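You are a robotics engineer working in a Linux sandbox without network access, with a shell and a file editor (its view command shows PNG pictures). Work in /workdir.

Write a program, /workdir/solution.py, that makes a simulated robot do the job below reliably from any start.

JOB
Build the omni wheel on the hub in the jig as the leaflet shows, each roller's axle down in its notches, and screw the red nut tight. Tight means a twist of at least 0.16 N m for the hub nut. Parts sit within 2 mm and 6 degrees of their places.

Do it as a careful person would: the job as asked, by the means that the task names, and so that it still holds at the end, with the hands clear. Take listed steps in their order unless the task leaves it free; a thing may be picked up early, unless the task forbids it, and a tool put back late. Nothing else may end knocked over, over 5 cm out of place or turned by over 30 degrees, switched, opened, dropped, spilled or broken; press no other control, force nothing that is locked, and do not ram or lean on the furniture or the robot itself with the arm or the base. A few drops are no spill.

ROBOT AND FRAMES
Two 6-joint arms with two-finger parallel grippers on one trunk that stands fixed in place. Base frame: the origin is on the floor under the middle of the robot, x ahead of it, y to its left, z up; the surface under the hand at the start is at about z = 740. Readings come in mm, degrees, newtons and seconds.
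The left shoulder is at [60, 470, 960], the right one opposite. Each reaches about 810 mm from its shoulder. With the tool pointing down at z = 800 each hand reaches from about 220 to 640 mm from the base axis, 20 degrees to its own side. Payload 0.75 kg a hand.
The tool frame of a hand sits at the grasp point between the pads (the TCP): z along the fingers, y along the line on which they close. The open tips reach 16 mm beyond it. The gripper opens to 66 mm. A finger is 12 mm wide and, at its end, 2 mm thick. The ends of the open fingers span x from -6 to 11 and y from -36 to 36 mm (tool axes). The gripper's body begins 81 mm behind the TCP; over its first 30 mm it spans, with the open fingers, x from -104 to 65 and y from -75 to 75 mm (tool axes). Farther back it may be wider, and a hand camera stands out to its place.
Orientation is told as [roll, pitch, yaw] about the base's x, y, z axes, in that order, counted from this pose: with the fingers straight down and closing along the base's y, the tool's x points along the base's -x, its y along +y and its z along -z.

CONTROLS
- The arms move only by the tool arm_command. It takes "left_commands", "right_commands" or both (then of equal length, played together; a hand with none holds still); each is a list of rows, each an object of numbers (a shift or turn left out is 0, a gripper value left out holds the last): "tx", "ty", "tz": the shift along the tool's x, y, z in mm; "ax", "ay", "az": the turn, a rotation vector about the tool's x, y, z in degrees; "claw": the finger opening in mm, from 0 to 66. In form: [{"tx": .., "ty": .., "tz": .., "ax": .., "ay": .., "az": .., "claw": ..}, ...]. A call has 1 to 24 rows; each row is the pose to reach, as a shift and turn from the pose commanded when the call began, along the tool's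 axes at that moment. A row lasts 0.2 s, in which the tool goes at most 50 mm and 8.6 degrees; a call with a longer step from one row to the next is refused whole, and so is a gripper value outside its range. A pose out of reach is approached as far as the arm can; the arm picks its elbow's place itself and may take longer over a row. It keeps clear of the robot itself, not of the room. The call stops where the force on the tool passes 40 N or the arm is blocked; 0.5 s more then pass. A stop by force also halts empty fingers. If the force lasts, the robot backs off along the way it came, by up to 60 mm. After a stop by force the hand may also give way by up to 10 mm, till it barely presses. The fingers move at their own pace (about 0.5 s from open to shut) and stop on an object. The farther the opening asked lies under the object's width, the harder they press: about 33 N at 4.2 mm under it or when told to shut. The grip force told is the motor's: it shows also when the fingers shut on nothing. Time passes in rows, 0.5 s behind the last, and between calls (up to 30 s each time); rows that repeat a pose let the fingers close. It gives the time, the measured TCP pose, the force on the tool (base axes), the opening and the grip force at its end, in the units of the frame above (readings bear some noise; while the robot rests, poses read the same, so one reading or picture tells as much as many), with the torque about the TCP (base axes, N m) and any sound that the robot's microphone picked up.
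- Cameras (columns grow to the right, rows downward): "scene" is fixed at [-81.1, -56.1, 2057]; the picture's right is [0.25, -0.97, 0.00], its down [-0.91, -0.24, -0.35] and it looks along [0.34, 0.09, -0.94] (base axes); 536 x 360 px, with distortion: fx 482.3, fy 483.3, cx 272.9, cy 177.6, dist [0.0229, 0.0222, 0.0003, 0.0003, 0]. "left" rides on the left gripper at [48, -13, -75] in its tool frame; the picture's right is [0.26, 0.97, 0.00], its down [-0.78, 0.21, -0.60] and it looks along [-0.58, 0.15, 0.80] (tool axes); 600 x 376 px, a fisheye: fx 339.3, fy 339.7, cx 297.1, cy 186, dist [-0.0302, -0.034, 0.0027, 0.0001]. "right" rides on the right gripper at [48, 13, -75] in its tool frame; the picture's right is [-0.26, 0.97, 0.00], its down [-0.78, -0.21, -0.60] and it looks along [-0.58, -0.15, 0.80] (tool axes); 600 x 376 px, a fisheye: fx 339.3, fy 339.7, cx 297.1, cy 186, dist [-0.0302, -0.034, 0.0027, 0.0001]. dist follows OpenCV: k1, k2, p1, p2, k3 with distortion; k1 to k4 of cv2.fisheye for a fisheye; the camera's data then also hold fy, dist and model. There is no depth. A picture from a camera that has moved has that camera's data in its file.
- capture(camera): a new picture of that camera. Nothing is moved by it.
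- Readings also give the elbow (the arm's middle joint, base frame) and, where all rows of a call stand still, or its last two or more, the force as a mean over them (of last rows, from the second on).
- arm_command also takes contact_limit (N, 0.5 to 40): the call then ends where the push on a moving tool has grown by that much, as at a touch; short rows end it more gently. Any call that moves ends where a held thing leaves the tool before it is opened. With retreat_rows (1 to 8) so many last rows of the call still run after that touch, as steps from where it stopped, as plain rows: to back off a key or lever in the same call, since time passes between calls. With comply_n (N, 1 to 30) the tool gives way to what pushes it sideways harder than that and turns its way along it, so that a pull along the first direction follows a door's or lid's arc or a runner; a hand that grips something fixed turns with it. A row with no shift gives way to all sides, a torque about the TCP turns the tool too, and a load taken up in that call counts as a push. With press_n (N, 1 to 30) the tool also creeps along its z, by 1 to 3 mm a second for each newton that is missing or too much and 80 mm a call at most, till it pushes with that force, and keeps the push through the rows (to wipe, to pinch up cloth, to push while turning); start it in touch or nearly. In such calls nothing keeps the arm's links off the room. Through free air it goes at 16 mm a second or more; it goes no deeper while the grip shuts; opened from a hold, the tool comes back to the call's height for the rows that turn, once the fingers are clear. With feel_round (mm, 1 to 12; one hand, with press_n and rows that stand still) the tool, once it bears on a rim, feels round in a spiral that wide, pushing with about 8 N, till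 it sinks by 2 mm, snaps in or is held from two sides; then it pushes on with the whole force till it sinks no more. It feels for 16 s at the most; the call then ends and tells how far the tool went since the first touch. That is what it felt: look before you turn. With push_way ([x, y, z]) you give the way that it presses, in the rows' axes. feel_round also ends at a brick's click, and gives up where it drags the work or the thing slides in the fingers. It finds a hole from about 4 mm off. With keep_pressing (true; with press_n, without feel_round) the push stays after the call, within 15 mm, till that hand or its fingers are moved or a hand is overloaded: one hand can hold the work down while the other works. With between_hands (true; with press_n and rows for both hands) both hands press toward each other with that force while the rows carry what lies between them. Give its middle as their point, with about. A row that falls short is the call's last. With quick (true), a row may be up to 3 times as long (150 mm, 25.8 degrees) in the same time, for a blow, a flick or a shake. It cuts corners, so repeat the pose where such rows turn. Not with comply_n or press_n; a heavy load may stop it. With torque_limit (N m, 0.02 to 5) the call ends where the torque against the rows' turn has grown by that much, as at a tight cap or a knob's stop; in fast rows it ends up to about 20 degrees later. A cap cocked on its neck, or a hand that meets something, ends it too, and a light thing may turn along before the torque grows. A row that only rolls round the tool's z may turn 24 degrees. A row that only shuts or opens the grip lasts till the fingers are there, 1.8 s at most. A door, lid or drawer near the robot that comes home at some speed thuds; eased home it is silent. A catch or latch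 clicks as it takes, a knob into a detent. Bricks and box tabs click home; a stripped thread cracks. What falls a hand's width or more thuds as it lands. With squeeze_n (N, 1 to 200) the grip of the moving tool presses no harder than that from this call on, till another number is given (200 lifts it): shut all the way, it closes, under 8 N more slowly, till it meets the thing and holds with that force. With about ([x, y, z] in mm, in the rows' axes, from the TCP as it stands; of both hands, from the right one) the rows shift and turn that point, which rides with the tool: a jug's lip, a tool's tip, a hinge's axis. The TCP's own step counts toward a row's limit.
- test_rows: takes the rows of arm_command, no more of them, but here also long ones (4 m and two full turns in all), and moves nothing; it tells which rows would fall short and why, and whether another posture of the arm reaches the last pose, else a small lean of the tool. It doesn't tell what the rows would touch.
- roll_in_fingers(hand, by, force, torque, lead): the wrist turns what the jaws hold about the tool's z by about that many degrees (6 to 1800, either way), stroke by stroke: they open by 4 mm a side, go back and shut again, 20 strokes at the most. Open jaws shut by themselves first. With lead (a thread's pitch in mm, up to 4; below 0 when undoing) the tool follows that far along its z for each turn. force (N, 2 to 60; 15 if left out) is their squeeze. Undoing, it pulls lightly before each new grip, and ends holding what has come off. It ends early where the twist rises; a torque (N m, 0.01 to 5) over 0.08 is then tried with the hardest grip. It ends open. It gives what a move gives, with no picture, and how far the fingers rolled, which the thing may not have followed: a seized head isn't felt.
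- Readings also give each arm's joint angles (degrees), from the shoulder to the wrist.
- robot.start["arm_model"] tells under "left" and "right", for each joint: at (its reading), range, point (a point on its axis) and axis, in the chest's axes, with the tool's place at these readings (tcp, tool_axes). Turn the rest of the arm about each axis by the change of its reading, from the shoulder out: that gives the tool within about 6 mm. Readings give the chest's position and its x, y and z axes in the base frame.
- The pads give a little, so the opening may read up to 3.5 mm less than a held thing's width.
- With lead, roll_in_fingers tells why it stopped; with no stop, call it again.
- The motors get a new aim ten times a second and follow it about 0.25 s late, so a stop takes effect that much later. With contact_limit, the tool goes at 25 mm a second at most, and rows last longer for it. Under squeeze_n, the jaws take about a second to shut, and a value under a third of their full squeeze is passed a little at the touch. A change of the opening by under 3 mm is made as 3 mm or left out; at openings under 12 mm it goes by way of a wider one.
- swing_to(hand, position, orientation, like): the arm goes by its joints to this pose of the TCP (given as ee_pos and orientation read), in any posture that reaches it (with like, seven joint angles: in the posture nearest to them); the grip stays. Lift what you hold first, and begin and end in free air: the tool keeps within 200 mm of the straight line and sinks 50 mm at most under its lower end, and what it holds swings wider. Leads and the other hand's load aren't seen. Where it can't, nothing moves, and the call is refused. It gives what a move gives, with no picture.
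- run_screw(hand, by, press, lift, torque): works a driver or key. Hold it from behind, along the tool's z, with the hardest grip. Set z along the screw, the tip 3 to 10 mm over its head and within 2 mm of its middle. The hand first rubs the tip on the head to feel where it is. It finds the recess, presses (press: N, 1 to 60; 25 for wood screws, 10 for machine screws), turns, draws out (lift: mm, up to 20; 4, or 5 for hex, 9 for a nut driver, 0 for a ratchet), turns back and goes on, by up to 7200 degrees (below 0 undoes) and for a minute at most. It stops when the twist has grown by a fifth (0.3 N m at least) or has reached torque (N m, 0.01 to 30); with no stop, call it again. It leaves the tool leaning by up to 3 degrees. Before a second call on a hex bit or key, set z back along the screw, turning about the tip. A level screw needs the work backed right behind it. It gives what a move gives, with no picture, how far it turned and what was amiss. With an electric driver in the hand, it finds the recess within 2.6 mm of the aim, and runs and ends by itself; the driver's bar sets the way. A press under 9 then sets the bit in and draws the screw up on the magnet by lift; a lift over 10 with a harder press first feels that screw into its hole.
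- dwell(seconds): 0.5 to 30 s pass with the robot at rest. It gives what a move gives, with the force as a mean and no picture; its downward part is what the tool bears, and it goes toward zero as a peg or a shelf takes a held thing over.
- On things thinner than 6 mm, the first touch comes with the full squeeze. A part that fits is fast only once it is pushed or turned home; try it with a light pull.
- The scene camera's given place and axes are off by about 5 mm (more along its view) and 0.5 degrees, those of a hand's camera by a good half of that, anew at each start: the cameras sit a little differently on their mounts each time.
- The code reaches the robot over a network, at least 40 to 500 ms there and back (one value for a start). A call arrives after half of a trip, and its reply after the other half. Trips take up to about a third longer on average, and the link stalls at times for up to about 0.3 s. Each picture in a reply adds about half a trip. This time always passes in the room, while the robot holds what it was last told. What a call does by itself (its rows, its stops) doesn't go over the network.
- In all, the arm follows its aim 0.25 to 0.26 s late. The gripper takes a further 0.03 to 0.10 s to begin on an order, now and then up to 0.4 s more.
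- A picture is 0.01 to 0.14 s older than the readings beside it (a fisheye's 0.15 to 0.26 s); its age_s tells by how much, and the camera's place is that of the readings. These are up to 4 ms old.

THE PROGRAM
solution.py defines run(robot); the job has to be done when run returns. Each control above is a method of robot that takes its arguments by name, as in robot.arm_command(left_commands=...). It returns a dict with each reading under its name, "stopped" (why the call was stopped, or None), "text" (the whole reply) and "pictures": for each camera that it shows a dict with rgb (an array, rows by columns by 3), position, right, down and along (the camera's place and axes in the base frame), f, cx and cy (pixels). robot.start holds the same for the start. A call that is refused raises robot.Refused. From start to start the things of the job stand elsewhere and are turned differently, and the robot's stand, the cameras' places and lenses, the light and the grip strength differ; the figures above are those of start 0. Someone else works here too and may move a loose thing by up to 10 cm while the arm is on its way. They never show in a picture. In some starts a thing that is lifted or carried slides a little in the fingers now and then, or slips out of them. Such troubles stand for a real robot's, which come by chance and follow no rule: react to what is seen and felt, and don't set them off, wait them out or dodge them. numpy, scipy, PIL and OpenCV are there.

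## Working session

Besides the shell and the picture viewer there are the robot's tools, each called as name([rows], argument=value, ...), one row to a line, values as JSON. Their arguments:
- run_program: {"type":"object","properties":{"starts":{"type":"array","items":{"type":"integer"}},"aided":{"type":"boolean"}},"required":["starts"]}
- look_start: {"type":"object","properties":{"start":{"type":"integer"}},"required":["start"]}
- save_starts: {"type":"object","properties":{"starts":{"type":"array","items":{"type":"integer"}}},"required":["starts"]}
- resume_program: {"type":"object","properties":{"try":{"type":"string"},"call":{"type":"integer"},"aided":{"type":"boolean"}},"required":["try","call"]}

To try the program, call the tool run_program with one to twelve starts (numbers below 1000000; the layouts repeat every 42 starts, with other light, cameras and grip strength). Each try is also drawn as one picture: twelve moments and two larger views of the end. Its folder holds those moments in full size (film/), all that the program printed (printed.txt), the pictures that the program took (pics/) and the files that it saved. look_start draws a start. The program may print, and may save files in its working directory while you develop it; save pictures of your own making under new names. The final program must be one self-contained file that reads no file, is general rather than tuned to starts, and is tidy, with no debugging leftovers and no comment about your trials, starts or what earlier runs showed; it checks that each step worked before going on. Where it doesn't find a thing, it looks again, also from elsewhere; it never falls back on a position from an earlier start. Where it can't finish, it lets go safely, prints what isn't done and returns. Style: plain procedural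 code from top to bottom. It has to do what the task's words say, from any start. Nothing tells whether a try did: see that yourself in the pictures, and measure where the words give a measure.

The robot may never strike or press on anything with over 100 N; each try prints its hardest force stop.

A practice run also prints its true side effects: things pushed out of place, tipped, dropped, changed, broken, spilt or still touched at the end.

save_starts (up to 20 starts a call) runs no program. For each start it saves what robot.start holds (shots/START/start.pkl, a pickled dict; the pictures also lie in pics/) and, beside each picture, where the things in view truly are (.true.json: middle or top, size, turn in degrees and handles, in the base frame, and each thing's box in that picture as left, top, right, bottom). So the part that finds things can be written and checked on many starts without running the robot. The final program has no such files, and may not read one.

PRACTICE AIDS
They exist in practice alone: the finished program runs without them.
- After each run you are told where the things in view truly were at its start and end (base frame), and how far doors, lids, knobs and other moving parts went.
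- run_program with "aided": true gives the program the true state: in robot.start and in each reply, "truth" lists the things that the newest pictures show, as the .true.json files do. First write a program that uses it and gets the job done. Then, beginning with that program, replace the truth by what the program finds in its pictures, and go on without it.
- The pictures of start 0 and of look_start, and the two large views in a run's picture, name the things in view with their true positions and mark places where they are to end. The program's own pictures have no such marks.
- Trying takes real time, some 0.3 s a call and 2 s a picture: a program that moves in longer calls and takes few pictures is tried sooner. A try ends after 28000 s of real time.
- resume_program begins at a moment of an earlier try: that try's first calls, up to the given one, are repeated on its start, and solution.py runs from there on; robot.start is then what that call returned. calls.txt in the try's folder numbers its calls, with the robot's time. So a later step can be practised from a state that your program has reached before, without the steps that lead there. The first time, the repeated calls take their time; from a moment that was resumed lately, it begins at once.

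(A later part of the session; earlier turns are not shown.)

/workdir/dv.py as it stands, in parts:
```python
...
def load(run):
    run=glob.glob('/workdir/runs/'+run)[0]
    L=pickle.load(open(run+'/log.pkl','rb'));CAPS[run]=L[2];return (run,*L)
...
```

```bash
cd /workdir && cat src/i_nut.py src/j_job.py src/z_dev.py; cat mk.py ed.py; cat extra.py
```

```text
# ------------------------------------------------------------------ the nut

PITCH = 1.5
TWIST = 0.24  # N m at which the nut counts as tight, with a good margin


def turn_nut(hand, stroke):
    """Turns the nut along the stroke with the hardest grip; tells whether the twist stopped it."""
    set_claw(hand, 0, squeeze_n=200)
    drops = 1 + PITCH * STROKE_STEP * np.arange(len(stroke)) / 360
    follow(hand, (shift(-drops[:, None] * UP) @ stroke)[1:], torque_limit=TWIST)
    return "torque" in job.arms[hand].stopped


def release_nut(hand):
    set_claw(hand, 50)
    job.arms[hand].held = None
    move_straight(hand, 20 * UP)


def sight_nut(hand, nut, seat):
    """Measures how high the nut stands on the stud; tells whether it is there."""
    view = look(hand)
    if not sight_wheel(hand, view, 12):
        return False
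    seen = search(view, NUT, [nut.pose], grid([0], [0], spread(6, 1)), [], (0.3, 0.3, 5, 1, 1, 0.01), tries=1, blur=1.2)
    if seen.share > 0.5 and norm((seen.pose - seat)[:2, 3]) < 1.5:
        nut.pose = shift(UP * (seen.pose - seat)[2, 3]) @ seat
        return True
    return False


def lower_nut(hand, seat, stud_top):
    """Lowers the nut over the stud, centring it under a light push; tells whether it seems to be on."""
    glide(hand, seat[:3, 3], -UP, stud_top - 8, stride=1.5, steer=0.4, push=2)
    for play in (0.6, 0.8, 1.1, 1.5):
        watch_load(hand)
        error = lead_point(hand) - seat[:3, 3]
        if not holding(hand) or norm(error[:2]) < play and error[2] < stud_top - 1.5:
            return holding(hand)
        nudge(hand, error * (-1, -1, 0) - UP)
    return False


def start_nut(nut, plan):
    """Sets the nut on the stud and gives it a first turn, in which it strays unless it is on; tells whether it is."""
    hand, seat = plan.hand, plan.seat.pose
    arm = job.arms[hand]
    stud_top = job.hub.pose[2, 3] + STUD_TOP - seat[2, 3]
    arm.turn, arm.offset = arm.at_wheel
    for _ in range(4):
        options = stroke_options(hand, shift(UP * (stud_top - 3.5)) @ seat, present_grasp(hand))
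        if not (holding(hand) and np.isfinite(options.costs[0])):
            return False
        stroke = options.tools[0]
        if hover(hand, stroke[0] @ arm.in_hand, 16) and line_up(hand, seat, stud_top + 2, (0.8, 0.8)):
            if lower_nut(hand, seat, stud_top):
                turn_nut(hand, stroke)
                if not (watch_load(hand, 16) and norm((nut.pose - seat)[:2, 3]) > 2.5):
                    nut.pose = shift(UP * (stud_top - 4.5)) @ seat
                    release_nut(hand)
                    return True
            move_straight(hand, 18 * UP)
    return False


def screw_nut(nut, seat):
    """Screws the nut down on its seat until the twist stops two strokes in a row; tells whether it stayed on the stud.

    Near the seat the strokes are short, so that fingers that slip on the tight nut stay on it.
    """
    stops, strokes_at_seat = [], 0
    for _ in range(60):
        options = {hand: stroke_options(hand, nut.pose, NUT.grasps) for hand in HANDS}
        hand = min(HANDS, key=lambda hand: options[hand].costs.min() + job.arms[hand].parked)
        arm, stroke = job.arms[hand], inv(nut.pose) @ options[hand].tools[options[hand].costs.argmin()]
        use(hand)
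        arm.turn, arm.offset = arm.at_wheel
        for height in (18, 35, None):
            if not height:
                return False
            travel(hand, shift(UP * height) @ nut.pose @ stroke[0], 50)
            if sight_nut(hand, nut, seat):
                break
        gap = max((nut.pose - seat)[2, 3], 0)
        if gap < 1 and (stops[-2:] == [True] * 2 or strokes_at_seat > 9 and any(stops[-5:])):
            return True
        if stops[-5:] == [True] * 5 or strokes_at_seat > 14:
            break
        stroke = nut.pose @ stroke[:int((90 + 240 * gap / PITCH * (True not in stops[-3:])) / STROKE_STEP)]
        if abs(glide(hand, placed(stroke[0], TIPS), -UP, 0.5, stride=4)) < 3:
            stops.append(turn_nut(hand, stroke))
            strokes_at_seat += gap < 1
        release_nut(hand)
    raise Trouble("the nut would not screw down tight")


# ------------------------------------------------------------------ the job

def prepare(robot):
    job.robot, job.things, job.fixtures, job.rejected = robot, [], [], []
    job.arms = {hand: SimpleNamespace(turn=np.eye(3), offset=np.zeros(3), sway=0, parked=True, held=None) for hand in HANDS}
    note_readings(robot.start)
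    for hand, arm in job.arms.items():
        arm.told_mount = arm.mount = inv(arm.reading) @ camera_pose(robot.start["pictures"][hand])
    for hand in HANDS:
        swing_aside(hand)
    find_hub()
    survey()


def pockets(plate):
    return plate.pose @ spin("z", np.arange(0, 360, 45)) @ shift(SEAT)


def pick_cost(roller):
    return min(easiest_picks(hand, roller).costs.min() for hand in HANDS)


def behind_hub(roller):
    place = roller.pose[:3, 3]
    return norm(place - job.hub.pose[:3, 3]) < 170 and min(norm((place - SHOULDERS[hand])[:2]) for hand in HANDS) > 645


def fetch_from_behind_hub():
    """Moves the rollers that the wheel is going to put out of reach to better places, the easiest first."""
    wheel = make_thing(NOTCHED, job.hub.pose @ shift(UP * FLANGE_TOP))
    wheel.measured = wheel.fitted = True
    for _ in range(12):
        far = [roller for roller in loose(ROLLER) if behind_hub(roller) and (roller.measured or examine(roller, ROLLER.viewing))]
        far = sorted(((pick_cost(roller), roller) for roller in far), key=lambda entry: entry[0])
        job.things.append(wheel)
        hindered = [roller for cost, roller in far if pick_cost(roller) > min(cost + 3, 12)]
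        seats = [make_seat(roller, frame) for roller in hindered[:1] for frame in pockets(wheel)]
        forget(wheel)
        if not hindered:
            return
        plan = plan_relay(hindered[0], seats)
        if not np.isfinite(plan.cost):
            for roller in hindered:
                roller.give = min(roller.give + 3, 9)
        elif take(hindered[0], plan):
            put_down(plan.hand, plan.spot)


def mount_notched_plate():
    fetch_from_behind_hub()
    bring(NOTCHED, [job.hub.pose @ shift(UP * FLANGE_TOP)], seat_plate)


def fitted_rollers():
    return [thing for thing in job.things if thing.fitted and thing.model is ROLLER]


def mount_roller():
    empty = [seat for seat in pockets(job.top) if all(norm(seat - roller.pose) > 10 for roller in fitted_rollers())]
    bring(ROLLER, empty, seat_roller)


def inspect_rollers():
    """Looks the wheel over; tells whether all eight rollers are down in their notches."""
    hand, view = go_and_look(job.top.pose[:3, 3], 85)
    seen = sight_wheel(hand, view, 16)
    for roller in [roller for roller in fitted_rollers() if not (seen and roller_in_seat(view, roller, roller.pose))]:
        check_roller(*go_and_look(roller.pose[:3, 3], 50), roller, roller.pose)
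    return len(fitted_rollers()) == 8


def mount_rollers():
    for _ in range(14):
        if len(fitted_rollers()) == 8 and inspect_rollers():
            return
        mount_roller()
    raise Trouble("the rollers would not stay in their notches")


def mount_star_plate():
    bring(STAR, [job.top.pose @ shift(UP * NOTCHED_HEIGHT)], seat_plate)


def mount_nut():
    seat = job.top.pose @ shift(UP * STAR_HEIGHT)
    for _ in range(3):
        nut = bring(NUT, [seat], start_nut)
        if screw_nut(nut, seat):
            return
        nut.pose = shift(UP * -8) @ seat
        seek_on_wheel(*go_and_look(seat[:3, 3], 70), nut)
    raise Trouble("the nut would not stay on the stud")


def clear_hands():
    """Lays down what the hands still hold and parks them."""
    for hand in HANDS:
        if holding(hand):
            put_down(hand)
        park(hand)


def run(robot):
    steps = [("the notched plate", mount_notched_plate), ("the rollers", mount_rollers),
             ("the star plate", mount_star_plate), ("the nut", mount_nut)]
    try:
        prepare(robot)
        while steps:
            steps[0][1]()
            steps.pop(0)
        print("The wheel is built and its nut is tight.")
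    except (Trouble, robot.Refused) as trouble:
        print("Stopped: %s. Not done: %s." % (trouble, ", ".join(name for name, _ in steps)))
    try:
        clear_hands()
    except robot.Refused as refusal:
        print("The hands could not be cleared: %s." % refusal)
# ---- development wrapper
import pickle,sys,time,traceback,types,os,base64
np.set_printoptions(suppress=True,linewidth=200,precision=1)
MODELS={m.name:m for m in (HUB,NOTCHED,STAR,NUT,ROLLER)}
D=SimpleNamespace(n=0,t=0,fits=[],depth=0,pic=None,moves=[],out=open('log.txt','w'),truth={})
def P(*a):
    print('%4d %5.0f '%(D.n,D.t)+' '*D.depth+' '.join(str(x) for x in a),file=D.out,flush=True)
class Rob:
    def __init__(s,r): s.r=r;s.start=r.start;s.Refused=r.Refused
    def __getattr__(s,k):
        def f(**kw):
            D.n+=1
            r=getattr(s.r,k)(**kw);D.t=r.get('time_s',D.t)
            if k=='capture':
                D.pic=(D.n,kw['camera']);D.truth[D.n]=r.get('truth')
            else:
                h=kw.get('hand') or ('left' if 'left_commands' in kw else 'right')
                D.moves.append((D.n,k,kw,{a:b for a,b in r.items() if a not in('pictures','truth')}))
                odd=[l for l in r['text'].split('\n') if not l.startswith(('left','right','time_s','chest','stop')) and l.strip()]
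                if r['stopped'] or any(w in r['text'] for w in('out of reach','thud','click','crack','sound')): P('!!',k,r['stopped'],str(odd)[:400])
            return r
        return f
def short(x):
    if isinstance(x,np.ndarray) and x.shape==(4,4): return '<%s y%.1f t%.1f>'%(x[:3,3],np.degrees(np.arctan2(x[1,0],x[0,0])),np.degrees(np.arccos(min(1,abs(x[2,2])))))
    if isinstance(x,SimpleNamespace):
        if hasattr(x,'model'): return x.model.name+(str(x.pose[:3,3].round()) if x.pose is not None else '')
        if hasattr(x,'cost'): return ('plan(%s %.1f w%d %s)'%(x.hand,x.cost,x.width,x.seat and short(x.seat.pose)) if hasattr(x,'hand') else 'noplan')
        return getattr(x,'name','.')
    if isinstance(x,(list,tuple)): return '['+' '.join(short(y) for y in x[:2])+']' if len(x)<3 else '[%d]'%len(x)
    if isinstance(x,float): return '%.1f'%x
    return getattr(x,'__name__',None) or (str(x) if np.size(x)<4 else '..')
def wrap(name,pre=True):
    f=globals()[name]
    def g(*a,**k):
        if pre: P(name,*map(short,a))
        D.depth+=1
        try: r=f(*a,**k)
        finally: D.depth-=1
        if not pre: P(name,*map(short,a),'->',short(r))
        elif r is not None: P('->',short(r))
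        return r
    globals()[name]=g
_search=search
def search(view,model,guesses,shifts,blockers,doubt,**k):
    r=_search(view,model,guesses,shifts,blockers,doubt,**k)
    if D.pic[1]!='scene':
        g=min(guesses,key=lambda g:norm(turn_between(g,r.pose)));e=inv(g)@r.pose
        P('fit',model.name,'#%d'%D.pic[0],r.count,'%.2f'%r.share,'d',r.pose[:3,3]-g[:3,3],'own',e[:3,3],'rot',turn_between(np.eye(4),e))
        D.fits.append(dict(pic=D.pic,lens={a:b for a,b in view.lens.items() if a!='rgb'},camera=view.camera,vb=view.blockers,blockers=[(p.astype(np.float32),c[:0]) for p,c in blockers],model=model.name,guess=g,pose=r.pose,share=r.share,count=r.count,doubt=doubt))
    return r
_nudge=nudge
def nudge(hand,step):
    a=tool_now(hand);r=_nudge(hand,step);b=tool_now(hand)
    P('nudge',step,'got',(b-a)[:3,3],'F',job.arms[hand].force[2],'off',(inv(D.seat)@b@job.arms[hand].in_hand)[:3,3] if getattr(D,'seat',None) is not None and job.arms[hand].held else '');return r
_travel=travel
def travel(hand,goal,*a,**k):
    r=_travel(hand,goal,*a,**k);b=tool_now(hand)
    P('travel',hand,short(goal),'err',(b-goal)[:3,3],turn_between(goal,b),'j',joints_for(hand,job.arms[hand].reading).round(),r);return r
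for n in WRAP_PRE: wrap(n)
for n in WRAP_POST: wrap(n,False)
class Pk(pickle.Pickler):
    def persistent_id(s,o):
        if o is job.robot: return 'robot'
        for k,m in MODELS.items():
            if o is m: return k
class Un(pickle.Unpickler):
    def persistent_load(s,k): return MODELS.get(k)
def checkpoint(k):
    with open('ck%d.pkl'%k,'wb') as f: Pk(f).dump((D.n,vars(job)))
    P('=== checkpoint',k);print('ck',k,'call',D.n,'t',round(D.t))
def restore(robot,data):
    import io,zlib
    D.n,v=Un(io.BytesIO(zlib.decompress(base64.b64decode(data)))).load();vars(job).update(v);job.robot=robot
def dev_run(robot,body):
    try: body(Rob(robot))
    except Exception: P(traceback.format_exc());print(traceback.format_exc()[-700:])
    finally: pickle.dump((D.fits,D.moves,D.truth),open('log.pkl','wb'))
# python3 mk.py first last [checkpoint file]  -> development solution.py
import glob,sys,base64,zlib,os
src=''.join(open(f).read() for f in sorted(glob.glob('src/[a-y]_*.py')))
first,last=int(sys.argv[1]),int(sys.argv[2])
ck=base64.b64encode(zlib.compress(open(sys.argv[3],'rb').read())).decode() if len(sys.argv)>3 else ''
pre=[n for n in 'calibrate locate take put_down hover seat_roller rehearse seat_plate survey sweep_table let_go screw_nut start_nut examine inspect_rollers plate_is_down press_plate fetch_from_behind_hub line_up seek_on_wheel search_wheel'.split() if 'def %s('%n in src]
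post=[n for n in 'plan_move glide set_claw check_roller move_straight turn_nut sight_nut lower_nut'.split() if 'def %s('%n in src]
src+='WRAP_PRE=%r\nWRAP_POST=%r\n'%(pre,post)+open('src/z_dev.py').read()
src+=open('extra.py').read() if os.path.exists('extra.py') else ''
src+='''
def body(robot):
    steps=[lambda:prepare(robot),mount_notched_plate]+[mount_roller]*8+[lambda:(mount_rollers(),mount_star_plate()),lambda:mount_nut(),clear_hands]
    if %r: restore(robot,%r)
    for k in range(%d,%d):
        steps[k]();checkpoint(k+1)
    if 'after' in globals(): after()
def run(robot): dev_run(robot,body)
'''%(bool(ck),ck,first,last)
open('solution.py','w').write(src)
def sub(f,old,new,count=1):
    f='/workdir/src/'+[x for x in __import__('os').listdir('/workdir/src') if x.startswith(f+'_')][0];s=open(f).read()
    assert old in s,(f,old);open(f,'w').write(s.replace(old,new) if count==0 else s.replace(old,new,count))
def fn(f,name,new):
    import re
    f='/workdir/src/'+[x for x in __import__('os').listdir('/workdir/src') if x.startswith(f+'_')][0];s=open(f).read()
    a=s.index('def %s('%name);m=re.search(r'\n\n\n(?=\S)|\n\n\n?\Z',s[a:]);b=a+m.start()
    open(f,'w').write(s[:a]+new.strip('\n')+s[b:] if new.strip() else s[:a]+s[a+m.end():])
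_sr=seat_roller
def seat_roller(roller,plan):
    D.seat=plan.seat.pose
    try: return _sr(roller,plan)
    finally: D.seat=None
_lg=let_go
def let_go(hand,*a):
    arm=job.arms[hand]
    if getattr(D,'seat',None) is not None:
        v=look(hand);sight_wheel(hand,v,4);e=inv(D.seat)@arm.held.pose
        P('RELEASE',e[:3,3],'axle',np.degrees(e[[0,2],1]),'inhand',arm.in_hand[:3,3])
    return _lg(hand,*a)
```

```bash
cd /workdir && cat e54.py; echo ------; cat e50.py; echo ------; cat e33.py; echo -----; cat e31.py; echo ----; cat dv.py; echo ----; cat rep.py; ls shots | tr '\n' ' '; ls runs | tail -30
```

```text
from dv import *
import json,os
from e50 import sceneview
def arm_balls(hand,joints):
    w,s,e=joints[:3]
    elbow=shift(SHOULDERS[hand])@spin('z',w)@spin('y',s)@shift(UP*UPPER_ARM)
    tool=tool_at(hand,joints)
    pts=[SHOULDERS[hand]-100*UP,SHOULDERS[hand],elbow[:3,3],*placed(tool,np.array([(0,0,-HAND_LENGTH),(-20,0,-110),(0,0,-40)]))]
    return np.vstack([np.linspace(a,b,6) for a,b in zip(pts,pts[1:])])
def shadow(eye,balls,r=80):
    sight=unit(np.dstack([MAP,np.full(MAP.shape[:2],TABLE+12)])-eye);to=balls-eye
    return (sight@to.T>np.sqrt((to**2).sum(1)-r*r)).any(2)
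if __name__=='__main__':
    C={}
    for p in sorted(glob.glob('shots/*/pics/000_scene.json'))+sorted(glob.glob('runs/0[3-4]*/pics/000_scene.json')):
        J=json.load(open(p));C[p.split('/')[1].split('start')[-1]]=np.array(J['position'])
    roi=(MAP[...,0]>200)&(MAP[...,0]<700)&(abs(MAP[...,1])<450)
    for k,eye in C.items():
        row=[int((shadow(eye,np.vstack([arm_balls(h,(w*s,-25,120,0,85,0)) for h,s in(('left',1),('right',-1))]))&roi).sum()*4/100) for w in (45,70,90,110,135)]
        if max(row)>0: print(k,eye.round(),row)
    ims=[]
    for p in ('runs/041_start1010/pics/027_scene.png','runs/041_start1012/pics/027_scene.png'):
        v=sceneview(p);im=(from_above(v,12)*130).clip(0,255).astype(np.uint8).copy()
        for w,c in((45,(255,0,0)),(90,(0,255,0))):
            m=shadow(v.camera[:3,3],arm_balls('right',(-w,-25,120,0,85,0)));cv2.drawContours(im,cv2.findContours(m.astype(np.uint8),0,1)[0],-1,c,1)
        ims.append(im[::-1,::-1].copy())
    save('v/a.png',mont(ims,2))
------
from dv import *
import json
def sceneview(p):
    J=json.load(open(p[:-4]+'.json'));J['rgb']=cv2.imread(p)[...,::-1].copy();J.setdefault('model','pinhole')
    return make_view(J,camera_pose(J))
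if __name__=='__main__':
    v=sceneview(sys.argv[1]);area=map_table(v)
    top=from_above(v,20);colours=colours_of(top)
    other = colours.blue | colours.yellow | colours.red | colours.dark | ~area
    detail = np.minimum(norm(np.gradient(top.mean(2)), axis=0), 0.06) / 0.06
    scores = share_within(detail, 0, 34) - 2 * share_within(other, 0, 38)
    print(peaks_of(scores,-.3,60,10));print([p[:3,3] for p in spot_hubs(v,area)])
    im=(top*130).clip(0,255).astype(np.uint8).copy();im[~area]//=2
    m=np.zeros_like(im);m[colours.dark]=(90,90,90);m[colours.blue]=(0,0,255);m[colours.red]=(255,0,0);m[colours.yellow]=(255,255,0);m[colours.tan]=(160,120,60);m[colours.grey]=(0,100,0)
    s=np.dstack([(scores*200+100).clip(0,255).astype(np.uint8)]*3)
    save('v/a.png',mont([a[::-1,::-1].copy() for a in (im,m,s)],2))
------
from dv import *
class Un(pickle.Unpickler):
    def persistent_load(s,k): return MODELS.get(k)
def ck(p):
    n,v=Un(open(p,'rb')).load();vars(job).update(v)
if __name__=='__main__':
  for p in sorted(glob.glob('runs/02[2-8]*/ck2.pkl')):
    try: ck(p)
    except Exception as e: print(p,e);continue
    print(p[5:-8],*[f"{h} {Rotation.from_matrix(a.at_wheel[0]).as_rotvec(degrees=True).round(1)} {a.at_wheel[1].round()}" for h,a in job.arms.items()])
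-----
from dv import *
import json
run=glob.glob('runs/'+sys.argv[1])[0]
ps=sorted(glob.glob(run+'/pics/*scene.png'),key=lambda p:int(p.split('/')[-1].split('_')[0]));print([p.split('/')[-1] for p in ps])
p=ps[int(sys.argv[2])];J=json.load(open(p[:-4]+'.json'));J['rgb']=cv2.imread(p)[...,::-1].copy();J.setdefault('model','pinhole')
v=make_view(J,camera_pose(J));job.area=map_table(v);job.hub=SimpleNamespace(pose=spot_hubs(v,job.area)[0]);print(job.hub.pose[:3,3])
im=(from_above(v,12)*130).clip(0,255).astype(np.uint8).copy();im[~job.area]//=2
for m,pl in spot_parts(v,job.area):
    print(m.name,pl);cv2.circle(im,(int((pl[1]-MAP_Y[0])/2),int((pl[0]-MAP_X[0])/2)),9,(255,0,0),1)
save('v/a.png',cv2.resize(im[::-1,::-1].copy(),None,fx=2,fy=2,interpolation=cv2.INTER_CUBIC))
----
# development helpers
import pickle,glob,cv2,numpy as np,sys,time
from mont import mont,save
np.set_printoptions(suppress=True,linewidth=200,precision=2)
exec(''.join(open(f).read() for f in sorted(glob.glob('/workdir/src/[a-y]_*.py'))))
def draw(view,model,frame,blockers=(),f=2,im=None,col=(255,0,0),g=.6):
    if im is None: im=cv2.resize(((view.rgb/255.)**g*255).astype(np.uint8),None,fx=f,fy=f,interpolation=cv2.INTER_CUBIC)
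    for u in visible_edges(view,model,frame,list(blockers))[1]: cv2.circle(im,tuple(np.round(((u+.5)*f-.5)*8).astype(int)),7,col,-1,cv2.LINE_AA,3)
    return im
def crop(im,view,P,f,r):
    u=(project(view,np.array(P,float))*f).astype(int);im=np.pad(im,((999,999),(999,999),(0,0)));return im[u[1]-r+999:u[1]+r+999,u[0]-r+999:u[0]+r+999]
def drawsolids(im,view,solids,f,col=(0,255,0)):
    for _,c in solids:
        P=np.vstack([np.linspace(a,b,6) for a in c[:12] for b in c[:12]]);cv2.polylines(im,[cv2.convexHull((project(view,P)*f).astype(np.int32))],True,col,1)
MODELS={m.name:m for m in (HUB,NOTCHED,STAR,NUT,ROLLER)}
CAPS={}
def load(run):
    run=glob.glob('/workdir/runs/'+run)[0]
    L=pickle.load(open(run+'/log.pkl','rb'));CAPS[run]=L[2];return (run,*L)
def getview(run,F,fits):
    n,c=F['pic']
    pics=sorted((p for p in glob.glob(run+'/pics/*.png') if '/000_' not in p),key=lambda p:int(p.split('/')[-1].split('_')[0]))
    caps=sorted(CAPS[run]);p=pics[len(pics)-len(caps)+caps.index(n)]
    lens=dict(F['lens'],rgb=cv2.imread(p)[...,::-1].copy());return make_view(lens,F['camera'],F['vb'])
def show(specs,f=4,r=200,n=3,g=.6,model=None):
    ims=[]
    for run,k in specs:
        run,fits,_,_=load(run);Fs=[F for F in fits if F['pic'][0]==k and F['model'] in MODELS]
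        v=getview(run,Fs[0],fits);im=None
        for F in Fs:
            v.camera=F['camera'];v.blockers=F['vb'];im=draw(v,MODELS[F['model']],F['pose'],F['blockers'],f,im,g=g,col=(255,0,0) if F['model']=='roller' else (0,255,0))
        im=crop(im,v,F['pose'][:3,3],f,r).copy() if r else im
        cv2.putText(im,run[-10:]+' #%d'%k,(5,15),0,.5,(255,255,0),1);ims.append(im)
    save('v/a.png',mont(ims,n))
def replay(run):
    """yields (n,hand,aim,reading,kw,reply)"""
    run,f,moves,t=load(run);aims={};out=[]
    for n,k,kw,r in moves:
        h=kw.get('hand') or ('left' if 'left_commands' in kw else 'right')
        rd=pose(Rotation.from_euler('xyz',r[h+'_orientation'],degrees=True).as_matrix()@FINGERS_DOWN,r[h+'_ee_pos'])
        if k=='swing_to': aims[h]=pose(Rotation.from_euler('xyz',kw['orientation'],degrees=True).as_matrix()@FINGERS_DOWN,kw['position'])
        elif k=='arm_command' and h in aims:
            w=kw[h+'_commands'][-1];aims[h]=aims[h]@pose(Rotation.from_rotvec([w['ax'],w['ay'],w['az']],degrees=True).as_matrix(),[w['tx'],w['ty'],w['tz']])
        if h in aims: out.append((n,h,aims[h],rd,kw,r))
    return out
def table(run,a,b):
    last=None
    for n,h,aim,rd,kw,r in replay(run):
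        if a<=n<=b:
            ja,jr=joints_for(h,aim),joints_for(h,rd)
            if last: print(n,len(kw.get(h+'_commands',[])),'dAim',(aim-last[0])[:3,3].round(1),'dRd',(rd-last[1])[:3,3].round(1),'dja',(ja-last[2])[[0,1,2,4]],'djr',(jr-last[3])[[0,1,2,4]],'off',(jr-ja)[[0,1,2,4]],'Fz',r[h+'_force'][2])
            else: print(h,jr)
            last=aim,rd,ja,jr
----
# short report of dev runs
import sys,glob,re
for pat in sys.argv[1:]:
  for r in sorted(glob.glob('runs/'+pat)):
    L=open(r+'/log.txt').read().split('\n');ev=[]
    stack=[]
    for l in L:
        m=re.match(r'\s*(\d+)\s+(\d+) ( *)(.*)',l)
        if not m: continue
        n,t,ind,s=m.groups();d=len(ind)
        w=s.split(' ')
        if w[0] in('take','seat_roller','seat_plate','start_nut','screw_nut','hover','examine','rehearse','plate_is_down','inspect_rollers','line_up','calibrate'): stack=[x for x in stack if x[0]<d]+[(d,w[0])]
        if s=='-> False':
            k=[x for x in stack if x[0]==d]
            ev.append('%s:%s-F'%(n,k[-1][1] if k else '?'))
        if w[0] in('put_down','press_plate','sweep_table','fetch_from_behind_hub','seek_on_wheel'): ev.append('%s:%s'%(n,w[0][:10]))
        if w[0]=='!!' and 'torque grew' not in s: ev.append('%s:!!%s'%(n,re.sub(r'arm_command |stopped in row \d+ \(\w+ hand\): |; the commanded pose is now the measured one','',s[3:])[:60]))
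        m=re.match(r'glide .* 2 -> ([-\d.]+)',s)
        if m and float(m[1])>4: ev.append('%s:short%s'%(n,m[1]))
        if w[0]=='check_roller' and s.endswith('False'): ev.append(n+':check-F')
        if w[0]=='sight_nut' and s.endswith('False'): ev.append(n+':sightnut-F')
        if w[0]=='===': ev.append('|'+w[2])
    print(r[5:],' '.join(ev), 'strokes',sum('turn_nut' in l for l in L))
0 1 10 11 12 121 13 14 15 16 163 17 18 19 2 20 2000 2001 2002 2003 2004 2005 2006 2007 2008 2009 2010 2011 2012 2013 2014 2015 2016 2017 2018 2019 2020 2021 2022 2023 2024 2025 2026 2027 2028 2029 2030 2031 2032 2033 2034 2035 2036 2037 2038 2039 2040 2041 2042 2043 2044 2045 2046 2047 2048 2049 2050 2051 2052 2053 2054 2055 2056 2057 2058 2059 21 22 23 24 25 26 27 28 29 3 30 31 37 4 5 6 7 79 8 9 037_start90
037_start92
037_start93
037_start96
037_start97
038_start32
038_start33
038_start34
038_start35
038_start36
038_start37
038_start38
038_start39
038_start40
038_start41
040_start1008
040_start1009
040_start1010
040_start1011
040_start1012
040_start1013
040_start1014
040_start1015
040_start1016
040_start1017
040_start1018
040_start205
041_start1010
041_start1012
041_start1017
```

```bash
cd /workdir && cat e56.py; echo -----; cat e57.py; echo -----; cat e58.py; echo ----; cat e51.py; ls shots/2017; ls shots/2017/pics; nproc
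```

```text
from dv import *
import json
run='runs/040_start1017'
def pic(n,c='right'):
    p='%s/pics/%03d_%s.png'%(run,n,c);J=json.load(open(p[:-4]+'.json'));J['rgb']=cv2.imread(p)[...,::-1].copy();return J
job.hub=make_thing(HUB,shift((490,-20,740))@spin('z',-90));job.top=make_thing(NOTCHED,shift((490,-20,771.8)));job.things=[job.hub,job.top]
for k,s in enumerate(pockets(job.top)):
    if k not in(0,7): job.things.append(make_thing(ROLLER,s))
for t in job.things: t.measured=t.fitted=True
mount=pose(Rotation.from_matrix(np.array([[.26*-1,.97,0],[-.78,-.21,-.6],[-.58,-.15,.8]]).T).as_matrix(),(48,13,-75))
arm=SimpleNamespace(turn=np.eye(3),offset=np.zeros(3),held=None,opening=50,told_mount=mount,mount=mount);job.arms={'right':arm}
ims=[]
for n,op in ((586,50),(588,50),(590,42),(592,50),(595,42),(597,50),(599,42),(601,50)):
    J=pic(n);arm.opening=op;job.robot=SimpleNamespace(capture=lambda camera:{'pictures':{'right':J}})
    v=look('right')
    if n==586: find_fingers('right',v)
    ok=sight_wheel('right',v,30)
    r=make_thing(ROLLER,shift(UP*6)@pockets(job.top)[7]);job.things.append(r)
    t0=time.time();A=search_any_roller(v,r.pose,grid(spread(20,2),spread(20,2),spread(16,8)),in_the_way(r));a=A.pose;b=None;print(A.share,A.count,axle_contrast(v,a,in_the_way(r)),blackness(v,a,in_the_way(r)),time.time()-t0)
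    print(n,ok,(tool_now('right')[:3,3]).round(),[None if x is None else (x[:3,3].round(1),x[:3,1].round(2)) for x in(a,b)])
    im=draw(v,WHOLE_ROLLER,a if a is not None else r.pose,in_the_way(r),3)
    if b is not None: draw(v,ROLLER,b,in_the_way(r),3,im,(0,255,0))
    ims.append(crop(im,v,r.pose[:3,3],3,160).copy());forget(r)
save('v/a.png',mont(ims,4))
-----
from dv import *
class Un(pickle.Unpickler):
    def persistent_load(s,k): return MODELS.get(k)
n,v=Un(open('runs/041_start1017/ck9.pkl','rb')).load();vars(job).update(v)
r=[t for t in loose(ROLLER) if t.measured][0];print(r.pose[:3,3],r.pose[:3,1]);allthings=job.things
for name,th in(('all',allthings),('hub only',[job.hub,r]),('none',[r])):
    job.things=th
    for h in HANDS:
        print(name,h,[grasp_options(h,r,r.pose,g).costs.min().round(1) for g in [ROLLER.grasps,*ROLLER.rough_grasps]])
print([c[:,:2].round() for _,c in job.fixtures[-1:]])
-----
from dv import *
import collections
S=collections.Counter()
for p in sorted(glob.glob('runs/0*/log.pkl')):
    if int(p[5:8])<24: continue
    try: fits,moves,truth=pickle.load(open(p,'rb'))
    except Exception: continue
    last={}
    for i,(n,k,kw,r) in enumerate(moves):
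        if k!='arm_command': continue
        h='left' if 'left_commands' in kw else 'right';c=kw[h+'_commands'][-1].get('claw')
        if c: last[h]=c
        if c==0 and kw.get('squeeze_n')==12:
            o=last[h];kind={42:'across',36:'across',30:'across',46.5:'aslant',40.5:'aslant',34.5:'aslant',42.5:'ends',36.5:'ends',30.5:'ends'}.get(o)
            if not kind: continue
            w=r[h+'_gripper_width'];w2=moves[min(i+1,len(moves)-1)][3][h+'_gripper_width'];ok=17<w<33 and 17<w2<33
            S[kind,ok]+=1
            if kind=='ends' or not ok:
                tool=pose(Rotation.from_euler('xyz',r[h+'_orientation'],degrees=True).as_matrix()@FINGERS_DOWN,r[h+'_ee_pos'])
                ks=[c for c in truth if c<n and truth[c]];t=min((x for x in truth[max(ks)] if 'roller' in x['name']),key=lambda x:norm(np.array(x['centre'])-tool[:3,3]),default=None) if ks else None
                if t:
                    a=np.radians(t['yaw']+90);ax=np.array([np.cos(a),np.sin(a),0])
                    print(p[5:-8],n,kind,ok,w,w2,t['centre'],'mis %.0f'%np.degrees(np.arccos(abs(ax@tool[:3,1]))),'lean %.0f'%np.degrees(np.arccos(-tool[2,2])))
print(S)
----
from dv import *
run=glob.glob('runs/'+sys.argv[1])[0];a,b=int(sys.argv[2]),int(sys.argv[3]);st=int(sys.argv[4]) if len(sys.argv)>4 else 1
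ps=[p for p in sorted(glob.glob(run+'/pics/*.png'),key=lambda p:int(p.split('/')[-1].split('_')[0])) if a<=int(p.split('/')[-1].split('_')[0])<=b][::st]
ims=[]
for p in ps:
    im=cv2.resize(cv2.imread(p)[...,::-1],(400,250),interpolation=cv2.INTER_AREA);im=((im/255.)**.7*255).astype(np.uint8);cv2.putText(im,p.split('/')[-1],(5,15),0,.5,(255,255,0),1);ims.append(im)
save(sys.argv[5] if len(sys.argv)>5 else 'v/a.png',mont(ims,4))
pics
start.pkl
000_left.json
000_left.png
000_left.true.json
000_right.json
000_right.png
000_right.true.json
000_scene.json
000_scene.png
000_scene.true.json
2
```

```bash
cd /workdir && python3 e54.py; python3 -c "
import pickle
s=pickle.load(open('shots/2017/start.pkl','rb'))
for j in s['arm_model']['left']['joints'] if isinstance(s['arm_model']['left'],dict) and 'joints' in s['arm_model']['left'] else [s['arm_model']['left']]: print(j)
"
```

```text
0 [ -81.  -56. 2057.] [0, 0, 17, 49, 11]
121 [  42.  252. 1758.] [0, 0, 29, 145, 173]
14 [   0. -309. 1751.] [0, 3, 127, 307, 354]
163 [ -54. -107. 2086.] [0, 0, 23, 73, 54]
19 [ 189.  558. 1505.] [19, 0, 0, 0, 386]
2 [ 109. -140. 1762.] [0, 0, 0, 3, 2]
2000 [ -49. -167. 2078.] [0, 0, 38, 112, 110]
2001 [ -59.  -48. 2072.] [0, 0, 9, 38, 8]
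2007 [ 182.  228. 1733.] [0, 0, 0, 0, 21]
2010 [ 126. -279. 1786.] [0, 0, 0, 37, 118]
2012 [ 213. -218. 1758.] [0, 0, 0, 0, 5]
2014 [  -9.  -83. 2069.] [0, 0, 3, 38, 26]
2016 [ -97.   96. 2053.] [0, 0, 40, 85, 46]
2017 [ 244. -805. 1368.] [917, 0, 0, 0, 0]
2018 [-104.  -36. 2054.] [0, 0, 18, 45, 0]
2020 [  77. -176. 1709.] [0, 0, 0, 32, 24]
2022 [  18.   13. 2042.] [0, 0, 0, 4, 0]
2023 [  86.  -73. 2133.] [0, 0, 0, 5, 12]
2024 [ 160.  310. 1727.] [0, 0, 0, 5, 113]
2025 [ -50.   52. 2043.] [0, 0, 7, 35, 6]
2027 [ -29.  205. 2071.] [0, 0, 36, 122, 141]
2030 [ 226. -287. 1814.] [0, 0, 0, 0, 20]
2034 [ -33.  -30. 2084.] [0, 0, 1, 25, 0]
2035 [-112.    4. 2032.] [0, 0, 14, 35, 0]
2036 [  32.  279. 1897.] [0, 0, 20, 142, 203]
2037 [  98. -172. 2098.] [0, 0, 0, 18, 52]
2039 [ -66.    8. 2084.] [0, 0, 5, 34, 0]
2040 [ 127.  256. 1738.] [0, 0, 0, 31, 92]
2041 [  51.  125. 2099.] [0, 0, 0, 29, 42]
2044 [ 163. -242. 2055.] [0, 0, 0, 0, 50]
2045 [  70. -196. 2048.] [0, 0, 0, 42, 79]
2047 [-148.  -20. 2086.] [0, 0, 36, 64, 0]
2052 [-135.  -39. 2090.] [0, 0, 33, 65, 8]
2053 [  98. -187. 1742.] [0, 0, 0, 25, 34]
2054 [ -71. -140. 2063.] [0, 0, 43, 106, 86]
2055 [  41. -296. 2084.] [0, 0, 0, 95, 176]
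2058 [ -12.  -90. 2079.] [0, 0, 5, 42, 32]
21 [ -11.  240. 2059.] [0, 0, 29, 129, 167]
22 [ -54.  -64. 2072.] [0, 0, 11, 45, 18]
29 [ -37. -770. 2206.] [195, 83, 98, 235, 423]
30 [ -67.   30. 2056.] [0, 0, 7, 32, 0]
6 [ 158.  680. 1497.] [566, 19, 0, 84, 855]
7 [  54. -136. 2118.] [0, 0, 0, 31, 49]
79 [  19. -114. 2107.] [0, 0, 0, 40, 45]
101 [  71.   53. 2074.] [0, 0, 0, 4, 3]
113 [ 227. -581. 1418.] [34, 0, 0, 0, 137]
88 [-102.  -37. 2011.] [0, 0, 16, 36, 0]
92 [-186. -504. 1894.] [298, 471, 683, 850, 901]
32 [  -8.   22. 2058.] [0, 0, 0, 13, 0]
35 [  33.  103. 2058.] [0, 0, 0, 28, 30]
36 [ 176.  186. 1778.] [0, 0, 0, 0, 8]
39 [-103.  -51. 2218.] [0, 0, 26, 78, 37]
41 [  82.  105. 2111.] [0, 0, 0, 11, 24]
1010 [ 169. -793. 1406.] [2318, 265, 0, 0, 308]
1012 [  216. -1107.  1579.] [796, 0, 0, 0, 18]
1015 [ 210. -279. 1756.] [0, 0, 0, 0, 28]
1017 [   7.   23. 2066.] [0, 0, 0, 10, 0]
1018 [ 317.  825. 1368.] [18, 0, 0, 0, 0]
{'at': [50.96, 11.36, 0.0, 84.62, 0.16, 84.93, 50.7], 'range': [[-175.0, 175.0], [-104.0, 70.0], [0.0, 0.0], [2.0, 178.0], [-175.0, 175.0], [-105.0, 126.0], [-175.0, 175.0]], 'point': [[60.0, 470.0, -48.0], [60.0, 470.0, 0.0], [60.0, 470.0, 0.0], [134.0, 378.8, 282.4], [259.3, 224.3, 261.6], [321.9, 147.0, 251.2], [320.6, 148.1, 146.4]], 'axis': [[0.0, 0.0, -1.0], [0.7768, 0.6298, 0.0], [0.0, 0.0, 0.0], [0.7768, 0.6298, 0.0], [-0.6264, 0.7725, 0.1041], [0.7766, 0.63, -0.0028], [0.0121, -0.0106, 0.9999]], 'slides': [False, False, False, False, False, False, False], 'tcp': [319.5, 149.1, 51.4], 'tool_axes': [[-0.9999, 0.0035, 0.0114], [0.0036, 0.9999, 0.0105], [-0.0113, 0.0106, -0.9999]]}
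```

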